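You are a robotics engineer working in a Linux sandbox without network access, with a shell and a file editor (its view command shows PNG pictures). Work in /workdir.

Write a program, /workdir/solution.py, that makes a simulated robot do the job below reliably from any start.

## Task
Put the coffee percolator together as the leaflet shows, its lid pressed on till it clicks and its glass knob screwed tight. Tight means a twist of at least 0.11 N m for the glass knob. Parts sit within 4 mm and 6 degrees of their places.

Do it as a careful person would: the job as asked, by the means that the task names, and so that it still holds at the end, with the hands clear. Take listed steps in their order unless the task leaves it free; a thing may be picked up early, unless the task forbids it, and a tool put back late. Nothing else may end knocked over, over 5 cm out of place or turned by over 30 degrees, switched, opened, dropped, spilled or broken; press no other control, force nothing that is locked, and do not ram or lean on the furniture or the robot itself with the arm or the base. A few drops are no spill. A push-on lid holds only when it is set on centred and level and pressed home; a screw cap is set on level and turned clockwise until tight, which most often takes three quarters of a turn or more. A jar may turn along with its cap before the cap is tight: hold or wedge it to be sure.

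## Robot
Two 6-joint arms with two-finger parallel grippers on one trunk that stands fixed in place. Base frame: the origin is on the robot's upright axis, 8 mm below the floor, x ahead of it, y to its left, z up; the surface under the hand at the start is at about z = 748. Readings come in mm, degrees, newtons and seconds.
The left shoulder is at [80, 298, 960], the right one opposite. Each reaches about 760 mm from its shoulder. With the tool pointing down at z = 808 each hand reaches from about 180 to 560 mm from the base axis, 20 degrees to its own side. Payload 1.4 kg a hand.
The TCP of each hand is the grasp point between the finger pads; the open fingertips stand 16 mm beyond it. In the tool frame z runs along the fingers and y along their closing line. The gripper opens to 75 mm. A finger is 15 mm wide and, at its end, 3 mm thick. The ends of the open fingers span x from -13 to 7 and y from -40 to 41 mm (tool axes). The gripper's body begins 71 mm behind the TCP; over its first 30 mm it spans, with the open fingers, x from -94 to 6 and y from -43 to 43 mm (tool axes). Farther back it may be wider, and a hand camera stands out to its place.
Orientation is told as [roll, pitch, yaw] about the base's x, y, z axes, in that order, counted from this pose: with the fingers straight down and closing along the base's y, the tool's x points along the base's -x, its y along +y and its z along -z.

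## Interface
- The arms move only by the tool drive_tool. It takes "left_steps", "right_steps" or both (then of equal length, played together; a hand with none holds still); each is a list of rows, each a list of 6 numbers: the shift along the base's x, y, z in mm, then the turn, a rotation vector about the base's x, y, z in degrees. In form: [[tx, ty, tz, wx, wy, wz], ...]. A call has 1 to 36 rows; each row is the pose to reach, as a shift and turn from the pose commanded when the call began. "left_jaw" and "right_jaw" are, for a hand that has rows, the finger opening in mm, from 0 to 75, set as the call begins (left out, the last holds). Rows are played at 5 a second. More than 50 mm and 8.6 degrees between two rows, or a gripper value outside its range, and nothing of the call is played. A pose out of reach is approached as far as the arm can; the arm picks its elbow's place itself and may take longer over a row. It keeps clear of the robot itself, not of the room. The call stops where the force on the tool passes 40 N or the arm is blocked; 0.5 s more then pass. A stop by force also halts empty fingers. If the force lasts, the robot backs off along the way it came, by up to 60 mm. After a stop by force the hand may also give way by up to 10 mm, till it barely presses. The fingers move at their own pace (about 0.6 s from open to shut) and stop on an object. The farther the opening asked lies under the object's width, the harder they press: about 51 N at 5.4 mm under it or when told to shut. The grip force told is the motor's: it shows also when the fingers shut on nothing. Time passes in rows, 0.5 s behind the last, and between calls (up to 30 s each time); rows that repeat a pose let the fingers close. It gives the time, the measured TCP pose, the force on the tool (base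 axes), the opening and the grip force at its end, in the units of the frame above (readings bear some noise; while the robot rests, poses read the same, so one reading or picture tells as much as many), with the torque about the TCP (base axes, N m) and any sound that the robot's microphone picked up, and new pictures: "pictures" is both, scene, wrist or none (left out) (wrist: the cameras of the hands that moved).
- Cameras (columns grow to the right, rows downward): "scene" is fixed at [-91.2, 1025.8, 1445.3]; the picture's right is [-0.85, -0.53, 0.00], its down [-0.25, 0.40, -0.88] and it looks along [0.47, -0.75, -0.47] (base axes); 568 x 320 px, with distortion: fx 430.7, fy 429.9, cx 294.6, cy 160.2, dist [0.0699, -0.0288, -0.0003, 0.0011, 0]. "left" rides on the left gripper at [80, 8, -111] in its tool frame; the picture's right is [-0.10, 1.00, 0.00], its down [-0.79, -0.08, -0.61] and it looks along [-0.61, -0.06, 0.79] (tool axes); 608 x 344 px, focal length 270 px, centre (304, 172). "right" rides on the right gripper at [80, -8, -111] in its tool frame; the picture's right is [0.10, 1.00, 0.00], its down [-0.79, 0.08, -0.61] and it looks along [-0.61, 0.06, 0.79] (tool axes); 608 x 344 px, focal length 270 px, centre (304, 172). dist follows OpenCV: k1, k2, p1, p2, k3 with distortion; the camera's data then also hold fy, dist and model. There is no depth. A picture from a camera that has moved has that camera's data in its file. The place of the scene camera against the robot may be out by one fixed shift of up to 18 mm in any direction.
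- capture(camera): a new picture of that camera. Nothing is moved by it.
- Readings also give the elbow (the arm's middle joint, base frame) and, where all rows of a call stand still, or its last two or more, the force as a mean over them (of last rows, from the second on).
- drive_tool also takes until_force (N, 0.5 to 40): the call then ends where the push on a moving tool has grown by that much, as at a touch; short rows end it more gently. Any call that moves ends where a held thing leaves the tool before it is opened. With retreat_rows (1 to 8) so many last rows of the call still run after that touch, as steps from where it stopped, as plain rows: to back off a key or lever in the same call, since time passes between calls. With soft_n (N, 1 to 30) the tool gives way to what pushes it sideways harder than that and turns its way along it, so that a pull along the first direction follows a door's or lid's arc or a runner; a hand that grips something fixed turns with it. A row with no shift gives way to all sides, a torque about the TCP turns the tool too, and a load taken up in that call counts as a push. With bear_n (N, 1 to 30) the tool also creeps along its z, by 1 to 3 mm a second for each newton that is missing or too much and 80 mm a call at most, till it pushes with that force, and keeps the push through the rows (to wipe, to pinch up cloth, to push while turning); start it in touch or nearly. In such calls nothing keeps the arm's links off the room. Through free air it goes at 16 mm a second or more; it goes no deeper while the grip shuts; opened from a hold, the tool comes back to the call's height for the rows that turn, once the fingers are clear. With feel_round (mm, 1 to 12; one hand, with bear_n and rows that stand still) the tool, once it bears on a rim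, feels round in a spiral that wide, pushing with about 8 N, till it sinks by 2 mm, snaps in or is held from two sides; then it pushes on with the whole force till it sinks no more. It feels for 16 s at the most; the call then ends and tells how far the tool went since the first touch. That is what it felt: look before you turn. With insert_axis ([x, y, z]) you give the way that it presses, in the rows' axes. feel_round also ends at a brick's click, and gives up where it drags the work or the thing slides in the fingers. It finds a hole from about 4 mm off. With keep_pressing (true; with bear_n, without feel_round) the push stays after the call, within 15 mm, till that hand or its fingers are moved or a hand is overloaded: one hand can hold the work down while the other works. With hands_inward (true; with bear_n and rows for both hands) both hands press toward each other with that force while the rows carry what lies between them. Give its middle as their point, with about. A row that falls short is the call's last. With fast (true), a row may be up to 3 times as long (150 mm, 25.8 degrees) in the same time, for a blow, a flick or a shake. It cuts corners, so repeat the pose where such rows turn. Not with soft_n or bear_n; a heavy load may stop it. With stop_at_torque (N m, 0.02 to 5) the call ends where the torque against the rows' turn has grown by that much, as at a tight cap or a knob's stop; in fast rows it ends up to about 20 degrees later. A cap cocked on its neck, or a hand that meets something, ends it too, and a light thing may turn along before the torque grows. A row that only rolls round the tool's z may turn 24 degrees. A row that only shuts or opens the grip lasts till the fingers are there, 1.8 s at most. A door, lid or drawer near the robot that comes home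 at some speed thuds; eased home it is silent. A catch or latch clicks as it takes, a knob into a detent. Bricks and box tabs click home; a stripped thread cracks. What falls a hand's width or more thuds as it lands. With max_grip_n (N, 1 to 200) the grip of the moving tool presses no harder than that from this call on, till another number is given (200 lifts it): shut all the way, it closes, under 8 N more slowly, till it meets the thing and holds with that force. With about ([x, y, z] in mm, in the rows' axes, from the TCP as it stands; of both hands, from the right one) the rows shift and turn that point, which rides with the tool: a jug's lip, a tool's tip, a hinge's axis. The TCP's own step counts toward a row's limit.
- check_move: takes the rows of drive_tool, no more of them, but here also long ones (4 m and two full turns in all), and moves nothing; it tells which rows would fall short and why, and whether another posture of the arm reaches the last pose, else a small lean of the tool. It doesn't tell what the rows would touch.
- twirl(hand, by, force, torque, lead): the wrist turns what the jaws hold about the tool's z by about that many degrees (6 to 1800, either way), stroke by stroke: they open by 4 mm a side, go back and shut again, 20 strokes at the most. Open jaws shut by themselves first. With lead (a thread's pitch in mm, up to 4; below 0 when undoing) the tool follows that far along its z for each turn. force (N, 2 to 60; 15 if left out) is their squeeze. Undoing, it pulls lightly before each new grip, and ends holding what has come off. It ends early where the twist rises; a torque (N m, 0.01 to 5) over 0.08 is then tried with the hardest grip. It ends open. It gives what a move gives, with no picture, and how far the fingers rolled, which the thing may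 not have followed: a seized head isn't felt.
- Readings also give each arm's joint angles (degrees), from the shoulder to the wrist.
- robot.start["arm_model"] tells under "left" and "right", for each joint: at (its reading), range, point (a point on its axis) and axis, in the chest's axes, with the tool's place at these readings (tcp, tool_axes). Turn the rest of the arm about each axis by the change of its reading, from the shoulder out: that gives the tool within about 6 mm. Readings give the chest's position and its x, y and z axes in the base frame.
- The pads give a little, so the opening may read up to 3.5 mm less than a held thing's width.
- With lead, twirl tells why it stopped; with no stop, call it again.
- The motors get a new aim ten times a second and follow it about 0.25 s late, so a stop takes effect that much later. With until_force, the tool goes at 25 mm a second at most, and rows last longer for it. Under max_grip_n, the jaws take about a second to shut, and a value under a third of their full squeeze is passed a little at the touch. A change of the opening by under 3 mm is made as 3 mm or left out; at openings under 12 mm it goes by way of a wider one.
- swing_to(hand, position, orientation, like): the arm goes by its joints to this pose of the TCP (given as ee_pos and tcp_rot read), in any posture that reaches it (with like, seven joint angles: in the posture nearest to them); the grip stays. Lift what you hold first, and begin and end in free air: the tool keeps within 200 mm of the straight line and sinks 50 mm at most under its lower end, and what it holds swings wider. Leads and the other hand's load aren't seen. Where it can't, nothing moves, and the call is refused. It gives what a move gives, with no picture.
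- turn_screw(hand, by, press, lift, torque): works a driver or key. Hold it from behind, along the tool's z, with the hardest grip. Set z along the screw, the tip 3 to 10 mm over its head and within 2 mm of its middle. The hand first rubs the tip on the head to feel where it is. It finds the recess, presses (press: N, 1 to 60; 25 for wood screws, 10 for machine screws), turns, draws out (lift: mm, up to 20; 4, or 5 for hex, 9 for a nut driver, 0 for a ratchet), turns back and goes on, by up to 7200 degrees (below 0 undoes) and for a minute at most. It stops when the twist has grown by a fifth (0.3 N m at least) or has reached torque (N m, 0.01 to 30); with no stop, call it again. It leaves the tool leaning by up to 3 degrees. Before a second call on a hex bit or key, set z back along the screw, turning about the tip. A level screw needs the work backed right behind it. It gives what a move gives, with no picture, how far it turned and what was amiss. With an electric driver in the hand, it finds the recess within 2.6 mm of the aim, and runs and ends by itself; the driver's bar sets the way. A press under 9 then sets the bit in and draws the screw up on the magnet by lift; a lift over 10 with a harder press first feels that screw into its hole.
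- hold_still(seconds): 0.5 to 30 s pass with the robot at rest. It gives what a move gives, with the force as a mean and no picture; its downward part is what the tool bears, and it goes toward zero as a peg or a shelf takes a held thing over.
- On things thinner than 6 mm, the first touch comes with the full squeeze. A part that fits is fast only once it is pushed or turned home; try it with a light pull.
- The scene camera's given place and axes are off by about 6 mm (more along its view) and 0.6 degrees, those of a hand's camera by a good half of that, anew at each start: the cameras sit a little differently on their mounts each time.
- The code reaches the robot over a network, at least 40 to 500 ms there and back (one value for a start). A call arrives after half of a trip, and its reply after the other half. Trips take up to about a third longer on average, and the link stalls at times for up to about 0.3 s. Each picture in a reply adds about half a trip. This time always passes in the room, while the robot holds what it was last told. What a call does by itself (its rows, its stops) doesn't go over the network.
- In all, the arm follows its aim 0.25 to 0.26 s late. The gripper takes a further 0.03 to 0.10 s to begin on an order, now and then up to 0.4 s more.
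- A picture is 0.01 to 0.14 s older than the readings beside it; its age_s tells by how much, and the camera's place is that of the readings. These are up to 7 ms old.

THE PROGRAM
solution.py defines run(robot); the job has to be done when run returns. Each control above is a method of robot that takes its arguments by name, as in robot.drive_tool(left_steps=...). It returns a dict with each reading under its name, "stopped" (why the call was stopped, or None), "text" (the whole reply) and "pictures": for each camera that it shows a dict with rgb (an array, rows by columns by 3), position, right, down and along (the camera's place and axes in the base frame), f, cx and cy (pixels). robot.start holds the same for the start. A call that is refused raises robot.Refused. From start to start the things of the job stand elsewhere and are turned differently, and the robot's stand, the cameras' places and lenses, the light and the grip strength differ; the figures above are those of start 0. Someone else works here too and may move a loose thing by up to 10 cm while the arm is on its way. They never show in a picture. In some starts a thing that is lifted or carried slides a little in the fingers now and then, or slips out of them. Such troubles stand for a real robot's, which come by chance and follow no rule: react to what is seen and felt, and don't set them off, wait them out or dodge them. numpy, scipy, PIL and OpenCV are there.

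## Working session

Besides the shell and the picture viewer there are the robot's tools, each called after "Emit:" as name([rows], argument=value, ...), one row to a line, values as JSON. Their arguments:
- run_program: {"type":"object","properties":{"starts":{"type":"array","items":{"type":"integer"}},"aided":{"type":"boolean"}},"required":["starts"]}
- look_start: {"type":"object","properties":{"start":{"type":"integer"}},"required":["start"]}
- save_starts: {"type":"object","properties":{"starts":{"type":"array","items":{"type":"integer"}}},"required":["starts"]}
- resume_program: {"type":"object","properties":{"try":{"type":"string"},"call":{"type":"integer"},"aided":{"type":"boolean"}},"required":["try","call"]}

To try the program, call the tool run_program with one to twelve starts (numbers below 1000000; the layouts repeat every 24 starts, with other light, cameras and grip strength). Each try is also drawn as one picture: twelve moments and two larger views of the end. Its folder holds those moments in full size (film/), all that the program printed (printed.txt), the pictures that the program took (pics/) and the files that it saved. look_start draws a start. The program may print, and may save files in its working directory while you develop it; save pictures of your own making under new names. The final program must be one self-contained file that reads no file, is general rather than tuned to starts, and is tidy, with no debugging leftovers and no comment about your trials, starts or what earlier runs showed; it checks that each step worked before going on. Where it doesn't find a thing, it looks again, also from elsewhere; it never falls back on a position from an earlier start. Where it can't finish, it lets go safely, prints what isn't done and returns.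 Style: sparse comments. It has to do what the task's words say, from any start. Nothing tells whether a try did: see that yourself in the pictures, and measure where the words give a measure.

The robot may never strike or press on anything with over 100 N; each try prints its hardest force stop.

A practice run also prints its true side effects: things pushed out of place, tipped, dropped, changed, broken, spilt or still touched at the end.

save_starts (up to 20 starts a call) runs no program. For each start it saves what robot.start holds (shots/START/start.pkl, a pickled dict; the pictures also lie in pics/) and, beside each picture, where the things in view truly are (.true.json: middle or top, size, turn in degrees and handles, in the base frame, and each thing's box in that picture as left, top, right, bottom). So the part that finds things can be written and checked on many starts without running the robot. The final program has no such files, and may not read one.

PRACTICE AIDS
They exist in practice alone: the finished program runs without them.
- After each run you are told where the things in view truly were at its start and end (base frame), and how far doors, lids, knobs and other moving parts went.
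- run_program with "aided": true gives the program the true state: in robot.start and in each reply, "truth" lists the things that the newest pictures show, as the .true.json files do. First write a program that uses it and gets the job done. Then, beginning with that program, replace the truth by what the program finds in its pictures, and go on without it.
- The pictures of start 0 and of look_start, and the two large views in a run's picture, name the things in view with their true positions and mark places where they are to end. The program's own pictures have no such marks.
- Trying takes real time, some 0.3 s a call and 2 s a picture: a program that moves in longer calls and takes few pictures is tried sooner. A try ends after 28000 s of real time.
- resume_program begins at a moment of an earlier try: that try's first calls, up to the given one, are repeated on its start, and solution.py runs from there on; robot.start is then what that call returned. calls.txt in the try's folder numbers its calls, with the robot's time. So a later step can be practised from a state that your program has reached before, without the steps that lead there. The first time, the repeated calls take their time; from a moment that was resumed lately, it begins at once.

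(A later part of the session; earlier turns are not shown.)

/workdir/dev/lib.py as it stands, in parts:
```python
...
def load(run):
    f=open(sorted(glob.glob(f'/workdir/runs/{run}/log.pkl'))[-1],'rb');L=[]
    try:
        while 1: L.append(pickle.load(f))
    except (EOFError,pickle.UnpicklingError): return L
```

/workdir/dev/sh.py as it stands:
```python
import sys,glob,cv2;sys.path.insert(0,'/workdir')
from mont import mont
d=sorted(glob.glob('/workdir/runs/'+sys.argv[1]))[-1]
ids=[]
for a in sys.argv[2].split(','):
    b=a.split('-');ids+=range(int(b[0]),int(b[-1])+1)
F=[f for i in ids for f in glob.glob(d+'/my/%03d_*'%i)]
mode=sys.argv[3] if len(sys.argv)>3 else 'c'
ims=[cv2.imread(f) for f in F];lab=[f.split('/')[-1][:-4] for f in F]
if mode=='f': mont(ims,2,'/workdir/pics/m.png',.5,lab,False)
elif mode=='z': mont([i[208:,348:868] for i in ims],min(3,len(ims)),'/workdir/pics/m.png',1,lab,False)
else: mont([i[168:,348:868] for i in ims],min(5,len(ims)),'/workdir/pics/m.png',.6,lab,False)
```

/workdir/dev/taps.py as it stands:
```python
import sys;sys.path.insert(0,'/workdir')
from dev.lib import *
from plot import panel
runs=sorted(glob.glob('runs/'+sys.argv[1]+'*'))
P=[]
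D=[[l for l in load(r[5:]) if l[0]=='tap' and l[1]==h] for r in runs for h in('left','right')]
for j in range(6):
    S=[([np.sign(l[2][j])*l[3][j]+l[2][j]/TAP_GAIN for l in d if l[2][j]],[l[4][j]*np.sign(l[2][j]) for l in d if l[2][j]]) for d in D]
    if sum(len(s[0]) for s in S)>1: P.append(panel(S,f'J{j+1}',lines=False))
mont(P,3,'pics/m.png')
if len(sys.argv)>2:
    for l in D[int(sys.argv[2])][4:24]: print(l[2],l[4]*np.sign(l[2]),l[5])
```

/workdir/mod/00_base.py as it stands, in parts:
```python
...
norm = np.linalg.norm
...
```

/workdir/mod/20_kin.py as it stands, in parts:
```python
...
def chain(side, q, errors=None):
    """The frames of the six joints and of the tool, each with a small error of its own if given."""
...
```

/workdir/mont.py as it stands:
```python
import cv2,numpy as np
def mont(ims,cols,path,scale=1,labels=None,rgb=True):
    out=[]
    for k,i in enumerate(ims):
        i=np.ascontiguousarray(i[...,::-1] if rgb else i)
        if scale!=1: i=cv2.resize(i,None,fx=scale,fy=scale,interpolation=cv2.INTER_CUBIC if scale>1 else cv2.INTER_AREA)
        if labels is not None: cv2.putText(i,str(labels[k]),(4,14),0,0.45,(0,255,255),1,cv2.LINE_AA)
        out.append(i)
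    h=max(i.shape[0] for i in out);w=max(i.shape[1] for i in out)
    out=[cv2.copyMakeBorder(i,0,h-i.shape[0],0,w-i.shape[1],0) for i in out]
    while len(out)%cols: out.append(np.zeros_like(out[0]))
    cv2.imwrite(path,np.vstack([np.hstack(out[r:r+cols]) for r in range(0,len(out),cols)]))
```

```bash
cd /workdir; tail -n +11 runs/015_start42/log.txt
```

```text
stem left cost 2.83 pitch 48.0 31.1
#1  pre 0.67 [ 0.83 -0.15  0.3   0.05  0.05 -0.05] [ 1.46 -0.04 -0.11] [0.]
#2  at 0.59 [ 0.94 -0.35  0.32  0.07  0.04 -0.08] tip [ -3.2    0.76 126.93]
  grip 6.7 43.5
#3  held 0.57 [-0.01 -0.23  1.24 -0.26 -0.27  0.  ] [-0.   -0.21]
  find pot 0.32 [415.31 -51.35 747.79] 0.71
#4#5  align [ 6.42 -7.42  4.45] tilt 1.66 [0.65, 0.75, 0.72] [ 0.65  0.   -0.11  0.04 -0.04 -0.04] T[ -6.4   5.4 152. ] t1
#6#7  align [ 0.45  0.02 -1.49] tilt 0.3 [0.64, 0.76, 0.76] [ 0.71 -0.27  0.12 -0.   -0.03 -0.06] T[ -2.4  -0.6 159. ] t0
#8#9  align [ 5.09 -3.18  1.53] tilt 0.63 [0.56, 0.72] [-0.15 -0.01 -1.28  0.05  0.07 -0.05] T[-5.4  2.4  7. ] t1
#10#11  align [ 0.7   0.17 -0.97] tilt 0.31 [0.55, 0.72] [ 0.09 -0.46 -1.3   0.05  0.06 -0.  ] T[-2.4  0.4  9. ] t1
  dip [-0.82  1.1  -6.15]
  down [-1.52  0.93  3.83]
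#12#13   true T[-2.4  0.4  4. ] t0 T[-2.4  0.4  4. ] t0
  find pot 0.35 [416.17 -52.01 747.84] 0.58
#14#15  inspect [-1.4   0.65  2.95] 0.07 stem [-1.57  0.6   2.95] [0.65, 0.74] T[-2.4  0.4  4. ] t0 T[-2.4  0.4  4. ] t0
spring right cost 5.99 pitch 20.0 83.8
#16  pre 0.44 [ 0.14  0.06 -0.25  0.    0.01 -0.  ] [ 0.89 -0.13  0.19] [0.1]
#17  at 0.42 [ 0.27 -0.14 -0.4  -0.01  0.01  0.  ] tip [-2.01 -1.17  6.39]
  grip 13.7 11.5
#18  held 0.26 [ 3.77  0.14 -0.05 -0.48 -1.53 -0.01] [ 0.01 -0.31]
  find pot 0.48 [416.92 -56.33 748.01] 0.74
#19  held 0.71 [ 1.21  0.28  0.44  0.01 -0.09 -0.  ] [ 0.01 -0.17]
#20#21  align [ 1.83  1.28 -0.9 ] tilt 0.45 [0.4, 0.79, 0.75, 0.48] [ 0.    0.24  0.05 -0.08  0.12  0.1 ] T[ -7.4  -3.6 167. ] t2
#22  held 0.63 [ 1.4   0.38 -1.62 -0.23  1.14 -0.  ] [0.01 0.03]
#23#24  align [-1.06  0.46  2.56] tilt 1.36 [0.63, 0.69, 0.76, 0.53] [ 0.89 -0.13  1.26 -0.11  0.14  0.06] T[ -5.4  -2.6 167. ] t2
#25  held 0.56 [ 0.77  0.1  -0.43 -0.18 -0.07 -0.  ] [0.01 0.05]
#26#27  align [ 0.35  0.1  -0.4 ] tilt 1.05 [0.58, 0.48, 0.75, 0.52] [ 0.81 -0.11  1.45 -0.17  0.13  0.08] T[ -6.4  -2.6 170. ] t2
  dip [-1.12 -0.86 -9.58]
  down [ -1.04  -0.51 125.83]
#28#29   true T[ -7.4  -2.6 133. ] t7 T[-5.4 -1.6  4. ] t2
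  find pot 0.41 [416.57 -55.46 748.15] 0.71
#30#31  inspect [-1.34  0.78 69.11] 0.01 stem [-1.3   0.51  3.81] [0.74, 0.75, 0.0] T[-2.4  0.4 70. ] t0 T[-2.4  0.4  4. ] t0
basket left cost 0.54 pitch 28.0 128.2
#32  pre 0.64 [ 0.9  -0.34  1.09  0.05  0.1  -0.02] [1.4  1.01 0.18] [0.35]
#33  at 0.63 [ 1.1  -0.2   1.59  0.09  0.07 -0.05] tip [-1.91 -0.01 18.52]
  grip 12.9 36.0
#34  held 0.75 [-0.15 -0.38  0.05  0.2  -0.36 -0.  ] [ 0.   -0.41]
  find pot 0.39 [417.21 -55.01 748.2 ] 0.74
#35  held 0.75 [-0.11  0.06  0.13  0.06 -0.04 -0.  ] [ 0.   -0.38]
#36#37  align [-0.8   0.87  1.53] tilt 0.46 [0.69, 0.75, 0.71, 0.73] [ 0.53 -0.01  1.81  0.17 -0.08 -0.12] T[ -2.4   0.4 165. ] t1
#38  held 0.75 [ 0.24 -0.02 -0.23  0.19 -0.02 -0.  ] [ 0.   -0.39]
#39#40  align [1.09 0.54 0.17] tilt 0.92 [0.54, 0.75, 0.7, 0.75] [ 0.25 -0.07  1.13 -0.02 -0.08 -0.03] T[ -4.4   1.4 165. ] t1
#41  held 0.75 [ 0.2   0.06 -0.01  0.21 -0.15 -0.  ] [ 0.   -0.38]
#42#43  align [ 0.31 -0.05  0.6 ] tilt 0.58 [0.69, 0.76, 0.69, 0.76] [ 0.36 -0.2   1.55  0.19 -0.1  -0.1 ] T[ -3.4   1.4 165. ] t1
  dip [ -1.33   0.69 -12.39]
  down [ -0.16   0.07 121.85]
#44#45   true T[ -2.4   2.4 121. ] t1 T[-2.4  1.4  4. ] t0
  find pot 0.27 [416.94 -54.11 748.22] 0.62
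#46#47  inspect [-0.27  0.96 90.21] 0.27 stem [-0.36  1.06  4.13] [0.68, 0.65, 0.82] T[-2.4  1.4 90. ] t0 T[-2.4  1.4  4. ] t0
filter left cost 0.54 pitch 28.0 160.5
#48  pre 0.72 [ 0.5  -0.36  0.96  0.02 -0.   -0.  ] [0.65 1.29 0.23] [0.41]
#49  at 0.77 [ 0.58 -0.44  1.12  0.03 -0.05 -0.02] tip [ 0.06 -0.81 14.85]
  grip 21.5 25.5
#50  held 0.82 [-0.26 -0.17  0.18  0.03  0.05  0.  ] [ 0.   -0.26]
  find pot 0.29 [416.21 -54.04 748.12] 0.73
#51  held 0.81 [ 0.01 -0.05  0.   -0.09 -0.08 -0.  ] [ 0.  -0.3]
#52#53  align [ 1.02 -1.73  4.04] tilt 0.13 [0.76, 0.8, 0.77, 0.77] [ 0.76 -0.21  1.3  -0.   -0.03 -0.06] T[ -2.4   3.4 146. ] t0
#54  held 0.79 [ 0.16 -0.08 -0.16  0.04  0.    0.  ] [ 0.   -0.31]
#55#56  align [0.75 0.52 0.58] tilt 1.04 [0.69, 0.56, 0.75, 0.74] [ 0.66 -0.6   1.36  0.02 -0.07 -0.07] T[ -2.4   1.4 149. ] t1
#57  held 0.8 [ 0.18  0.08 -0.01  0.2  -0.15  0.  ] [ 0.  -0.3]
#58#59  align [ 0.28 -0.01  0.49] tilt 0.72 [0.68, 0.56, 0.75, 0.74] [ 0.65 -0.72  1.37  0.1  -0.02 -0.03] T[ -2.4   1.4 149. ] t1
#60  held 0.77 [ 0.17 -0.06 -0.12 -0.01  0.08 -0.  ] [ 0.   -0.33]
#61#62  align [-0.53 -0.08 -0.52] tilt 0.23 [0.76, 0.76, 0.76, 0.75] [ 0.55 -0.46  1.48  0.02  0.01  0.  ] T[ -0.4   1.4 135. ] t0
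  dip [ -1.     1.47 -10.24]
  down [  0.49   0.97 106.25]
#63#64   true T[ -1.4   2.4 106. ] t0 T[-2.4  1.4  4. ] t0
  find pot 0.28 [416.01 -53.83 748.21] 0.69
#65#66  inspect [-0.52  2.14 90.93] 0.46 stem [-0.99  1.26  4.38] [0.73, 0.75, 0.77] T[-1.4  2.4 93. ] t0 T[-2.4  1.4  4. ] t0
plate right cost 12.18 pitch 40.0 194.4
#67  pre 0.34 [ 0.62  0.17  0.08  0.02  0.01 -0.02] [ 1.63 -0.85  0.12] [0.04]
#68  at 0.38 [ 0.68  0.17 -0.56 -0.02 -0.04  0.02] tip [-1.27  1.58  8.59]
  grip 19.6 36.5
#69  held 0.4 [-0.05  0.26  1.14  1.25  1.2  -0.  ] [-0.02  0.25]
  find pot 0.37 [415.3  -56.44 748.09] 0.67
#70  held 0.48 [ 0.51  0.09  0.09 -0.97  0.03  0.  ] [-0.01  0.41]
#71#72  align [2.52 0.12 4.65] tilt 0.72 [0.41, 0.49, 0.69, 0.45] [ 0.57  0.02  0.24 -0.07  0.09  0.08] T[ -8.4  -3.6 162. ] t2
#73  held 0.45 [-0.69 -0.29  0.71 -0.36 -0.58  0.  ] [-0.    0.17]
#74#75  align [ 0.36  0.88 -2.26] tilt 2.69 [0.4, 0.65, 0.72, 0.46] [ 0.58  0.26  0.56 -0.18  0.08  0.05] T[ -6.4  -4.6 167. ] t3
#76  held 0.74 [-0.01 -0.02  0.13 -0.   -0.21 -0.  ] [-0.01  0.26]
#77#78  align [0.23 0.12 2.22] tilt 2.32 [0.44, 0.74, 0.7, 0.43] [ 0.43  0.13  0.53 -0.04  0.06 -0.02] T[ -6.4  -2.6 162. ] t2
#79  held 0.72 [ 0.1  -0.03 -0.03 -0.14 -0.   -0.  ] [-0.    0.26]
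#80#81  align [0.1  0.48 1.99] tilt 2.48 [0.44, 0.73, 0.71, 0.44] [ 0.25  0.19  0.43 -0.13 -0.04  0.12] T[ -5.4  -3.6 163. ] t2
#82  held 0.74 [ 0.13 -0.04 -0.07 -0.09  0.02  0.  ] [-0.    0.24]
#83#84  align [0.39 0.3  1.93] tilt 2.38 [0.46, 0.74, 0.7, 0.43] [ 0.2   0.11  0.14 -0.08  0.01  0.07] T[ -6.4  -2.6 162. ] t2
  dip [ 1.52  1.72 -3.93]
  down [  1.73   1.42 135.85]
#85#86   true T[ -3.4  -1.6 136. ] t1 T[-2.4  0.4  4. ] t1
  find pot 0.26 [415.96 -55.47 748.24] 0.64
#87#88  inspect [  0.04   1.19 129.99] 0.13 stem [0.15 1.3  4.13] [0.69, 0.64, 0.84] T[ -1.4   1.4 130. ] t0 T[-1.4  1.4  4. ] t0
lid right cost 0.0 pitch 24.0 305.1
#89  pre 0.83 [ 0.59  0.12 -0.12 -0.06  0.07  0.02] [ 2.38 -0.24  0.22] [0.57]
#90  at 0.76 [ 0.72  0.3   0.26 -0.13  0.05  0.06] tip [-1.34 -0.2  23.38]
  grip 25.2 32.7
#91  held 0.77 [-0.4  -0.11 -0.37  0.06  0.25 -0.  ] [ 0.01 -0.07]
  find pot 0.32 [415.59 -53.45 748.08] 0.73
#92  held 0.76 [ 0.18  0.09 -0.16  0.04 -0.06 -0.  ] [0.01 0.  ]
#93#94  align [3.64 0.04 4.83] tilt 0.74 [0.51, 0.77, 0.78, 0.63] [ 0.23 -0.07  0.37  0.04  0.01  0.01] T[ -6.4   0.4 153. ] t1
#95  held 0.74 [ 0.06  0.04  0.01  0.02 -0.02 -0.  ] [0.01 0.05]
#96#97  align [ 1.25 -1.23 -0.86] tilt 0.71 [0.61, 0.75, 0.79, 0.63] [0.38 0.45 0.55 0.02 0.08 0.07] T[ -3.4   0.4 159. ] t1
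#98  held 0.76 [ 0.19  0.04 -0.08  0.12 -0.15 -0.  ] [0.01 0.06]
#99#100  align [ 0.42  0.3  -0.78] tilt 1.3 [0.76, 0.76, 0.78, 0.65] [ 0.25  0.56  0.38 -0.    0.12  0.01] T[ -2.4  -0.6 158. ] t1
  dip [-1.4  -0.49 -9.9 ]
  down [  0.21   0.98 145.99]
#101#102   true T[ -2.4  -0.6 141. ] t5 T[-1.4  1.4  4. ] t0
  find pot 0.25 [415.82 -53.44 748.09] 0.47
#103#104  inspect [ -0.48   0.54 141.11] 0.23 stem [-0.36  2.1   4.13] [0.71, 0.0, 0.59] T[ -2.4  -0.6 141. ] t5 T[-1.4  1.4  4. ] t0
seal ring right cost 16.3 pitch 48.0 338.0
#105  pre 0.44 [ 0.32  0.16  0.04 -0.    0.07 -0.01] [ 0.98 -0.11  0.06] [0.13]
#106  at 0.39 [ 0.58  0.18 -0.03 -0.02  0.02  0.02] tip [-1.15 -0.27  3.93]
  grip 27.0 7.3
#107  held 0.45 [-0.64  0.52  1.84 -1.69  0.07  0.  ] [0.03 0.8 ]
  find pot 0.35 [416.47 -55.74 747.94] 0.51
#108  held 0.43 [-0.4   1.06  0.33 -0.33 -0.01 -0.  ] [0.03 1.9 ]
#109#110  align [ 2.05 -0.21  0.47] tilt 0.97 [0.32, 0.46, 0.8, 0.38] [-0.74  0.23 -1.06 -0.06  0.04 -0.08] T[ -3.4  -2.6 181. ] t2
#111  held 0.47 [-1.11 -0.76  0.27  0.1   0.4  -0.  ] [0.02 2.23]
#112#113  align [ 1.64  2.3  -0.3 ] tilt 2.17 [0.37, 0.46, 0.73, 0.5] [ 0.15  0.17 -0.28 -0.09 -0.07 -0.  ] T[ -0.4  -3.6 183. ] t2
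#114  held 0.55 [-1.29 -0.91  0.11 -3.06  3.8   0.  ] [0.01 1.57]
#115#116  align [1.5  1.6  1.77] tilt 6.87 [0.58, 0.61, 0.72, 0.6] [ 1.04  0.48 -0.14  0.06 -0.04  0.  ] T[ -1.4  -1.6 184. ] t1
#117  held 0.55 [-0.26 -1.21 -0.04 -0.01  0.29 -0.  ] [-0.    0.31]
#118#119  align [-1.65 -0.79 -4.66] tilt 6.12 [0.37, 0.46, 0.8, 0.42] [ 0.25  0.44  0.18 -0.02  0.02 -0.01] T[  0.6   0.4 190. ] t2
#120  held 0.56 [-1.59  0.93  0.08  0.41  0.12  0.  ] [-0.    1.89]
#121#122  align [-0.33 -0.39 -5.84] tilt 6.66 [0.27, 0.48, 0.82, 0.32] [-0.31  0.02  0.06 -0.02  0.02 -0.02] T[ -0.4  -0.6 191. ] t2
  dip [-0.24 -0.33 -9.1 ]
  down [  2.67   3.29 178.36]
#123#124   true T[  1.6   0.4 181. ] t1 T[-0.4  1.4  4. ] t0
  find pot 0.27 [416.64 -53.75 747.99] 0.45
#125#126  inspect [  0.97  -0.12 162.69] 0.94 stem [-0.74  2.37  4.18] [0.66, 0.0, 0.38] T[  1.6  -1.6 159. ] t33 T[-0.4  1.4  4. ] t0
knob right cost 0.0 pitch 24.0 435.9
#127  pre 0.03 [ 0.07  0.14  0.04 -0.01  0.    0.  ] [ 0.33 -0.48  0.09] [0.]
#128  at 0.07 [-0.11  0.14 -0.49 -0.02 -0.02  0.01] tip [-1.28 -0.42  8.88]
  grip 0.0 14.4
#129  held 0.02 [ 0.98  0.04  0.59 -0.12  0.53  0.  ] [ 0.  -0.2]
  find pot 0.24 [419.13 -54.69 747.91] 0.49
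#130  held 0.21 [-1.01  1.1   0.54  0.09  0.02 -0.  ] [0.   1.12]
#131#132  align [ 0.01  0.94 -1.72] tilt 0.69 [0.16, 0.23, 0.84, 0.39] [-0.02  0.01 -0.08 -0.03  0.07  0.06] T[ -17.4 -220.6    0. ] t0
#133  held 0.22 [ 1.42 -0.39 -0.24 -1.39  0.52  0.  ] [0.02 0.62]
#134#135  align [-1.89  2.65  1.51] tilt 0.88 [0.76, 0.25, 0.82, 0.39] [ 0.84 -0.48  1.06  0.05  0.2   0.02] T[ -17.4 -220.6    0. ] t0
#136  held 0.2 [-0.15 -0.64 -0.1  -0.13 -0.47 -0.  ] [ 0.03 -0.01]
#137#138  align [0.81 1.28 1.57] tilt 1.53 [0.75, 0.19, 0.82, 0.39] [ 0.93 -0.41  0.87  0.08  0.15  0.03] T[ -17.4 -220.6    0. ] t0
#139  held 0.18 [ 0.51 -0.18  0.5   0.58  0.29  0.  ] [-0.   -0.61]
#140#141  align [-0.03  0.72  1.01] tilt 2.05 [0.81, 0.21, 0.84, 0.39] [ 0.73 -0.01  1.62  0.02  0.21  0.05] T[ -17.4 -220.6    0. ] t0
#142  held 0.17 [ 1.04  0.06 -0.12  0.37 -0.47 -0.  ] [ 0.   -1.96]
#143#144  align [ 0.72 -0.07  0.83] tilt 2.9 [0.83, 0.2, 0.85, 0.42] [ 0.96 -0.06  1.51  0.05  0.2   0.02] T[ -17.4 -220.6    0. ] t0
  dip [-0.56  0.23 -4.65]
  down [ -0.17  -0.44 177.85]
#145#146   true T[ -17.4 -220.6    0. ] t0 T[-0.4  1.4  4. ] t0
  find pot 0.28 [416.72 -52.54 747.8 ] 0.5
#147#148  inspect [ -1.73  -1.91 171.61] 0.16 stem [-1.4   2.81  4.18] [0.7, 0.0, 0.3] T[ -17.4 -220.6    0. ] t0 T[-0.4  2.4  4. ] t0
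```

```bash
cd /workdir; python3 dev/sh.py 015_start42 1,3,5,9,15,16,18,21,27,28,29,36,37,47,53,67,68,69,71,72
```

```text
(no output)
```

View /workdir/pics/m.png

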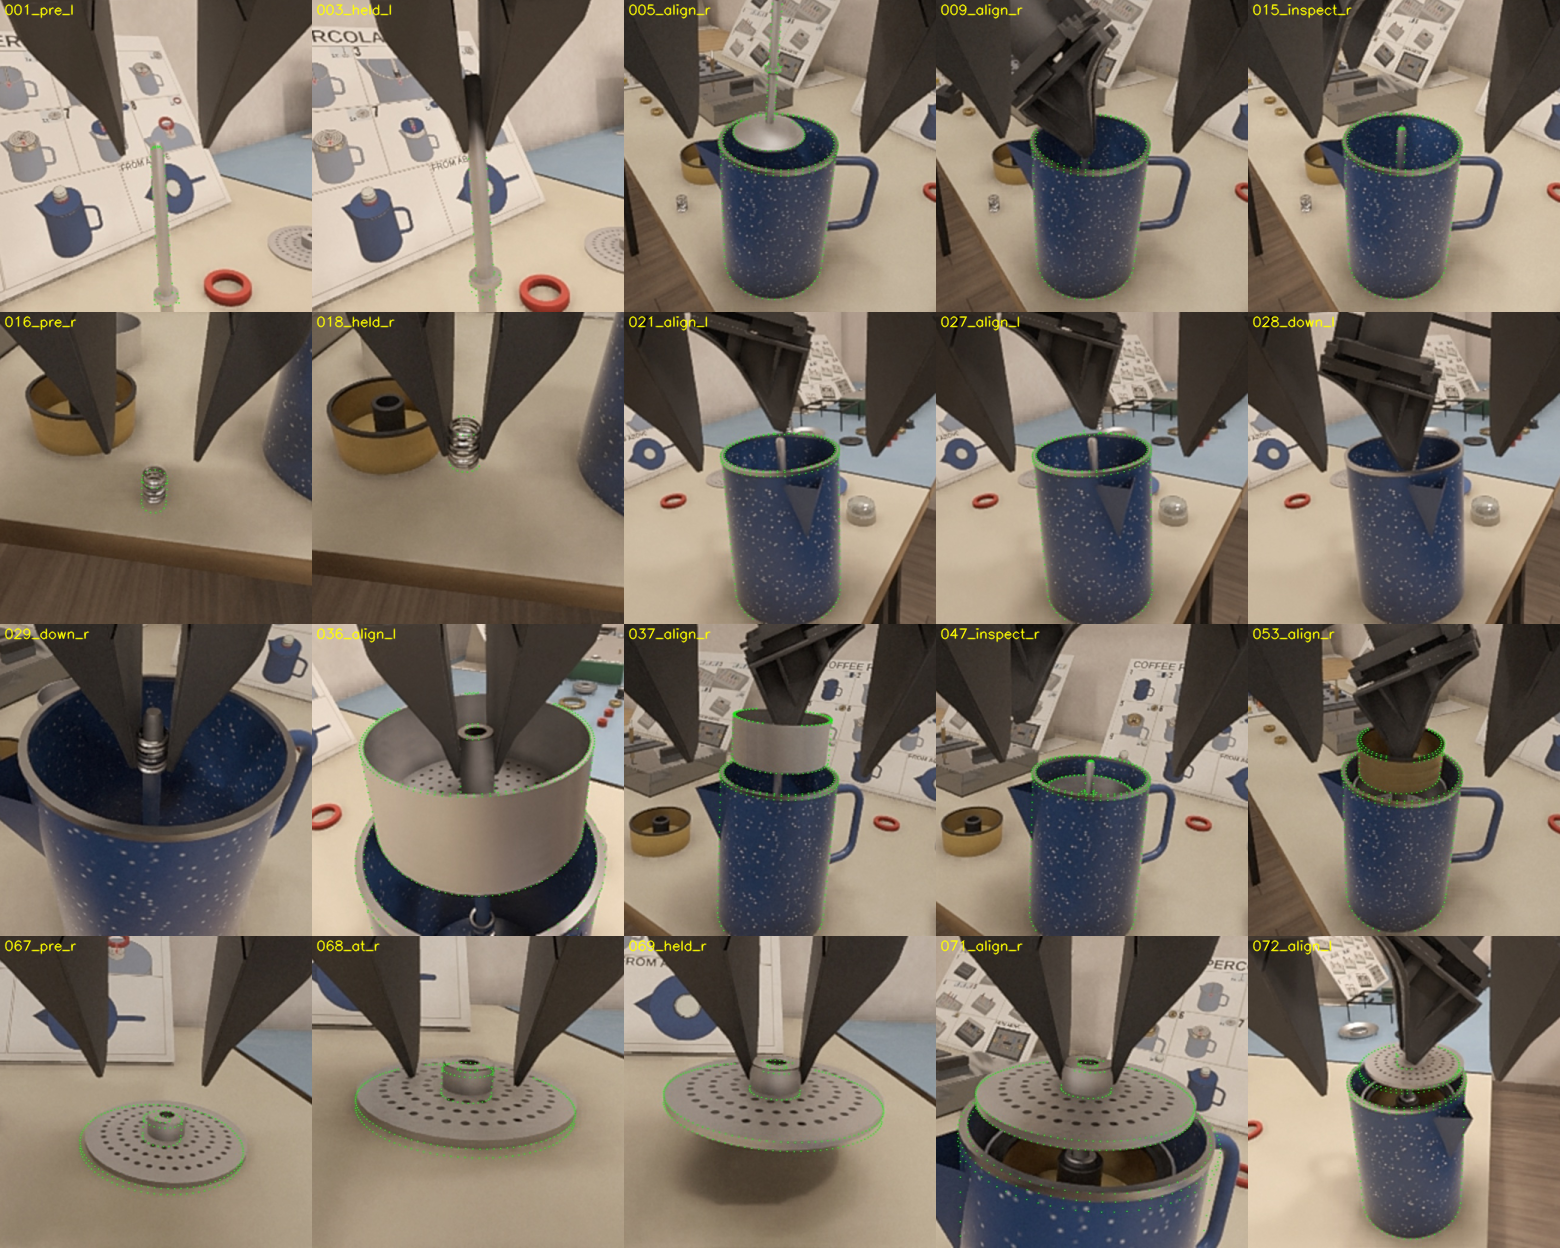

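```bash
cd /workdir && python3 dev/sh.py 015_start42 99-104,107,125,126 z; grep -i -n "click\|thud\|sound" runs/015_start42/calls.txt | head; sed -n 340,343p runs/015_start42/calls.txt | cut -c1-250
```

```text
340 373.0 s capture
341 373.1 s capture
342 374.2 s drive_tool
343 375.2 s drive_tool
```

View /workdir/pics/m.png

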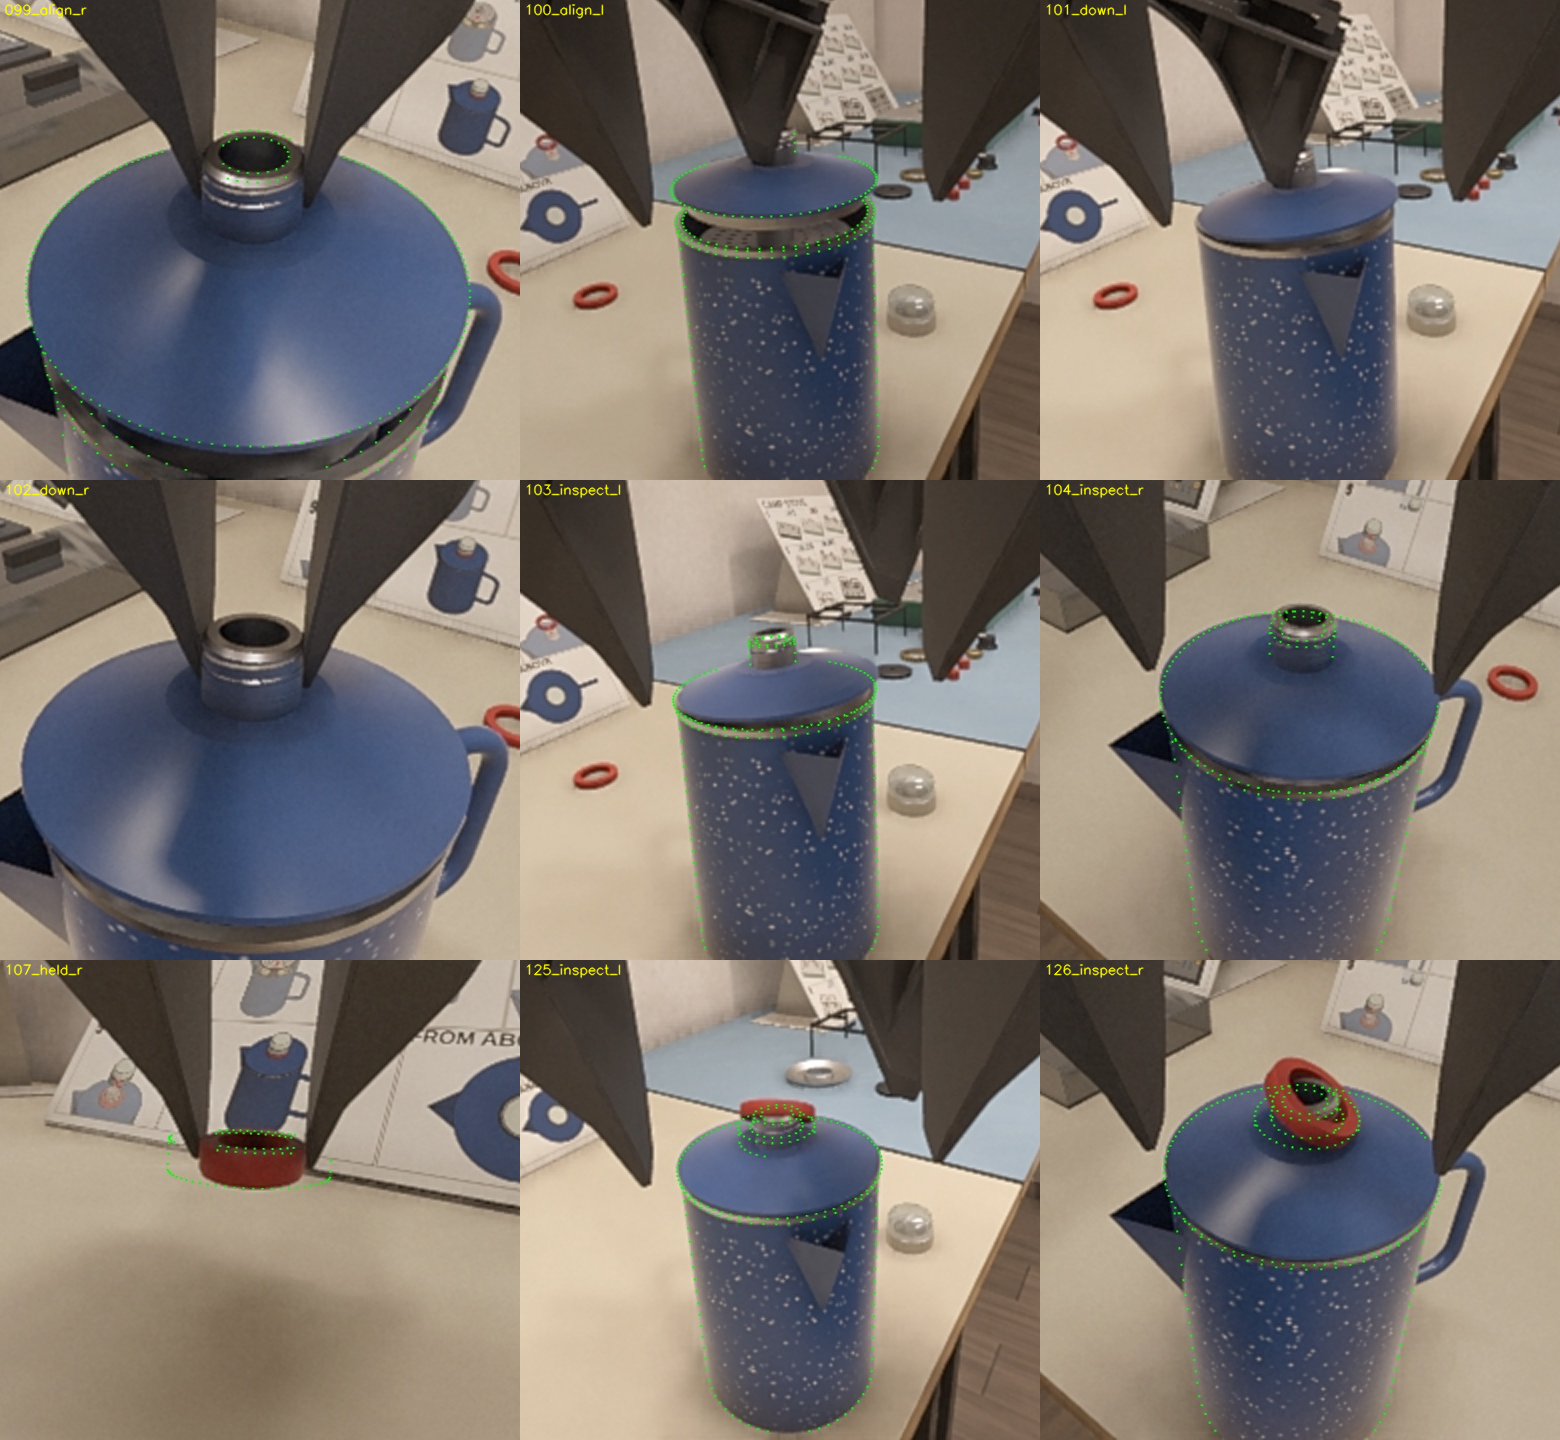

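```bash
cd /workdir && cat > t.py <<'E'
from dev.lib import *
L=load('015_start42')
for l in [l for l in L if l[0]=='move' and l[1]=='right'][:34]:
    tr=l[2];q=l[5];X=chain(1,q)[6];d=tr[-1]-tr[max(-4,-len(tr))]
    print('%2d r%3.0f'%(len(tr),norm(X[:2,3]-(60,300))),' '.join('%5.1f'%x for x in d),'| lag',' '.join('%5.2f'%x for x in tr[-1]+l[3][-1]*np.where(l[3][-1]>0,l[4][1],l[4][0])-q),'|',(X-chain(1,tr[-1])[6])[:3,3].round())
T=[l for l in L if l[0]=='tap'];print(len(T))
k=[i for i,l in enumerate(T) if l[1]=='right']
for i in k[45:65]: l=T[i];print(l[2],l[4]*np.sign(l[2]),l[5])
print(T[-1][3])
E
python3 t.py | sed 's/-\?0\.  /  . /g'; python3 dev/taps.py 015
```

```text
 5 r227 -13.0  -2.4   3.8  -3.1  -0.7 -12.5 | lag -0.45 -1.26  0.80 -1.38 -1.07 -1.20 | [-3.    . 0.]
 7 r248  10.9   3.4  -3.7  -0.1  -0.0  -0.9 | lag  0.63  0.97 -1.33 -0.32  0.50 -0.77 | [-2. -1. -2.]
 5 r398   1.3  12.9 -17.4  -0.9   0.3  -0.3 | lag  0.57  1.69 -2.06  1.01  1.10 -0.82 | [-3. -1. -0.]
 7 r401 -10.8   3.9  -5.6   1.6   0.3   0.1 | lag -0.47  1.43 -1.81  1.63  0.61  0.07 | [ 1.  1. -1.]
 7 r439   4.4   2.6  -2.4  -1.2  -2.5  -7.0 | lag  0.48  1.73 -1.84 -1.08 -1.24 -1.12 | [-1. -1.  1.]
 9 r216 -12.5  -7.0   5.4   4.4   1.0  -0.8 | lag -0.45 -1.19  1.53  0.84  0.96 -0.96 | [  .   . 3.]
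11 r301   4.6   2.7  -0.9  -4.0  -3.5  -6.9 | lag  0.53  0.88 -1.54 -1.47 -1.03 -1.03 | [-1. -0. -3.]
13 r449   0.1   4.0   7.6 -11.6  -0.0   0.1 | lag -0.11  1.97  0.15 -1.20  0.61  1.00 | [-6. -2.  1.]
 5 r468  -1.0   4.4  -1.5  -3.2   0.1  -0.5 | lag -0.52  1.80 -1.74 -1.05  0.96 -0.91 | [-1.  2.  2.]
 5 r460   0.8  -4.0  -0.3   4.5   0.2   0.8 | lag  0.41 -2.57 -0.48  0.95  0.99  0.82 | [ 1.  3. -4.]
15 r220 -18.1   0.6  -2.7   4.2  -2.0 -15.2 | lag -0.56  0.85 -1.45  1.35 -1.25 -1.51 | [ 2. -0. -2.]
10 r427   5.9  11.8 -14.3  -0.0  -0.6  -3.6 | lag  0.52  1.59 -1.95  0.83 -0.91 -1.27 | [-3. -1. -2.]
 3 r427   0.1  -0.0   1.9  -2.2   0.0  -0.1 | lag  0.52 -0.26  0.87 -1.48  0.73 -0.78 | [-2. -1. -1.]
 4 r429  -0.0  -0.7  -5.2   5.9   0.0  -0.0 | lag -0.17 -1.81 -1.59  1.53  0.05 -0.26 | [ 1.  2. -1.]
 3 r368  -0.3  -7.5   6.3   0.8   0.1  -0.2 | lag -0.39 -1.62  1.15  1.35  0.38 -0.69 | [1. 1. 1.]
 4 r270  -1.4 -26.2  25.2 -12.1  -0.9  -0.6 | lag -0.44 -0.95  1.37 -2.00 -1.00 -1.12 | [-1. -1.  4.]
 5 r304  -5.2  10.4 -12.9  11.0  -5.7 -15.0 | lag -0.62  1.22 -1.61  1.67 -1.17 -1.58 | [ 1.  1. -1.]
11 r595  -0.4  16.8 -21.4   4.0   6.8   9.6 | lag -0.48  2.08 -2.25  1.90  1.35  1.17 | [  . 4.  3.]
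 5 r632  -0.7   9.0 -12.9   4.0  -0.2  -0.2 | lag -0.41  2.50 -2.47  1.93 -0.65 -0.55 | [ 1. -1.  6.]
 5 r603   0.5  -7.6   9.0  -1.3   0.3   0.4 | lag  0.46 -2.57  1.24 -1.49  0.17  0.27 | [ -2.  -2. -11.]
12 r425   7.8  -6.4   8.0  -2.6  -2.3  -3.2 | lag  0.28 -1.77  1.14 -1.79 -1.43 -1.25 | [-2. -0. -2.]
 3 r424   0.0   0.5   1.5  -2.2  -0.2   0.0 | lag -0.02  1.30  1.01 -1.91 -1.03  0.37 | [-2. -1. -5.]
 4 r431  -0.0  -1.5  -3.6   5.1  -0.0  -0.0 | lag -0.20 -1.47 -1.52  1.40 -0.16 -0.35 | [1. 1. 4.]
 5 r365  -0.4   1.4  -7.0  15.7  -0.1  -0.3 | lag -0.54  1.52 -1.90  1.79 -0.32 -0.96 | [   . 1. -1.]
 8 r444  -6.8   8.8  -4.1  -5.7   0.3   1.4 | lag -0.24  1.68 -2.11 -1.11  0.41  1.14 | [ 1. -4. -0.]
 5 r471   0.1   5.1  -2.7  -2.3  -0.3   0.1 | lag  0.42  1.70 -1.53 -1.57 -1.23  0.90 | [ 3. -1.  2.]
 5 r447  -0.0  -4.9   0.9   4.0   0.0  -0.0 | lag  0.15 -2.08  0.55  1.49  0.34  0.02 | [-5. -2. -6.]
12 r432   4.8   1.0  -0.5  -0.8  -0.1   0.0 | lag  0.01  0.02  0.82 -1.65  0.28  0.73 | [-1.    . 2.]
 3 r431  -0.0   0.3   1.8  -2.1   0.1   0.3 | lag -0.24  1.42  0.27 -1.39  1.22  1.09 | [-3. -1. -5.]
 3 r435  -0.0  -0.1  -2.5   2.6  -0.0  -0.0 | lag -0.08 -1.35 -1.86  1.66  0.11 -0.19 | [  .   . 0.]
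 3 r367  -0.1  -5.6   5.5   2.3   0.4  -0.1 | lag -0.27 -1.55  1.05  1.38  1.15 -0.63 | [  . 1.  2.]
14 r616   0.1   5.5   4.8 -10.3   0.0   0.1 | lag  0.17  1.66  0.85 -1.68 -0.78  0.20 | [ 1. -3. -1.]
 5 r660   0.7   8.9 -13.8   4.6  -0.0   0.5 | lag  0.56  1.96 -1.50  1.59 -0.02  0.88 | [ 3. -1.  6.]
 5 r628  -0.7  -8.1  10.6  -2.4  -0.5  -0.5 | lag -0.51 -2.49  0.99 -1.11 -1.06 -1.25 | [  . 1. -7.]
222
[   .     .     .     .     .  -0.04] [  .    .     .    .    .  -0.09] [ 0.26  0.13  2.22 -1.2   1.98  1.66]
[   .     .     .     .     .  -0.04] [   .     .    .     .     .   0.04] [ 0.26  0.13  2.21 -1.19  1.98  1.56]
[   .   .   .   . 0. -0.] [   .    .   .   .   . -0.2] [ 0.25  0.15  2.22 -1.13  2.02  1.62]
[   .    .    .    .    . -0.3] [   .    .     .     .     .  -0.14] [ 0.44 -0.14  2.22 -1.07  2.06  1.39]
[   .     .     .     .     .  -0.03] [  .    .     .    .    .  -0.12] [ 0.31  0.09  2.22 -0.94  2.15  1.32]
[  .    .    .    .    .  0.17] [   .     .    .     .     .   0.25] [ 0.21  0.29  2.21 -0.93  2.15  1.22]
[  .    .    .    .  0.21   . ] [   .     .    .     .   0.23    . ] [ 0.63 -0.43  2.23 -1.    2.1   1.35]
[   .     .     .     .     .  -0.27] [  .    .     .    .    .  -0.21] [ 0.4  -0.18  2.13 -0.87  2.19  1.48]
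[   .     .     .     .     .  -0.07] [   .    .    .     .     .  -0.03] [ 0.3   0.01  2.22 -0.87  2.19  1.28]
[  .    .    .    .    .  0.08] [  .     .     .    .    .   0.02] [ 0.28  0.15  2.12 -0.74  2.27  1.31]
[  .    .    .    .    .  0.01] [   .    .    .     .     .   0.14] [ 0.3   0.11  2.22 -0.87  2.19  1.28]
[   .     .     .     .     .  -0.33] [   .     .    .    .     .  -0.46] [ 0.51 -0.19  2.13 -0.87  2.19  1.38]
[  .    .    .    .    .  0.14] [  .     .    .    .    .   0.14] [ 0.26  0.18  2.12 -0.61  2.35  1.04]
[   .     .     .     .     .  -0.13] [  .    .     .    .     .  -0.11] [ 0.38 -0.06  2.12 -0.74  2.27  1.11]
[  .    .    .    .    .  0.41] [  .    .     .     .    .   0.46] [ 0.13  0.49  1.99 -0.78  2.35  1.15]
[   .     .     .     .     .  -0.06] [   .    .     .     .     .  -0.12] [ 0.38  0.12  2.   -1.04  2.18  1.49]
[  .    .    .    .    .  0.09] [  .     .     .    .    .   0.17] [ 0.36  0.26  2.   -0.91  2.27  1.42]
[  .    .    .    .    .  0.28] [  .     .    .    .    .   0.19] [ 0.18  0.43  2.09 -1.04  2.18  1.59]
[  .    .    .    .    .  0.34] [   .   .    .   .    .  0.4] [ 0.1   0.5   2.09 -1.16  2.1   1.76]
[   .     .     .     .     .  -0.09] [   .    .    .     .     .  -0.04] [ 0.34  0.15  2.1  -1.36  1.98  2.07]
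[0.8  2.09 1.6  1.9  1.49 1.67]
```

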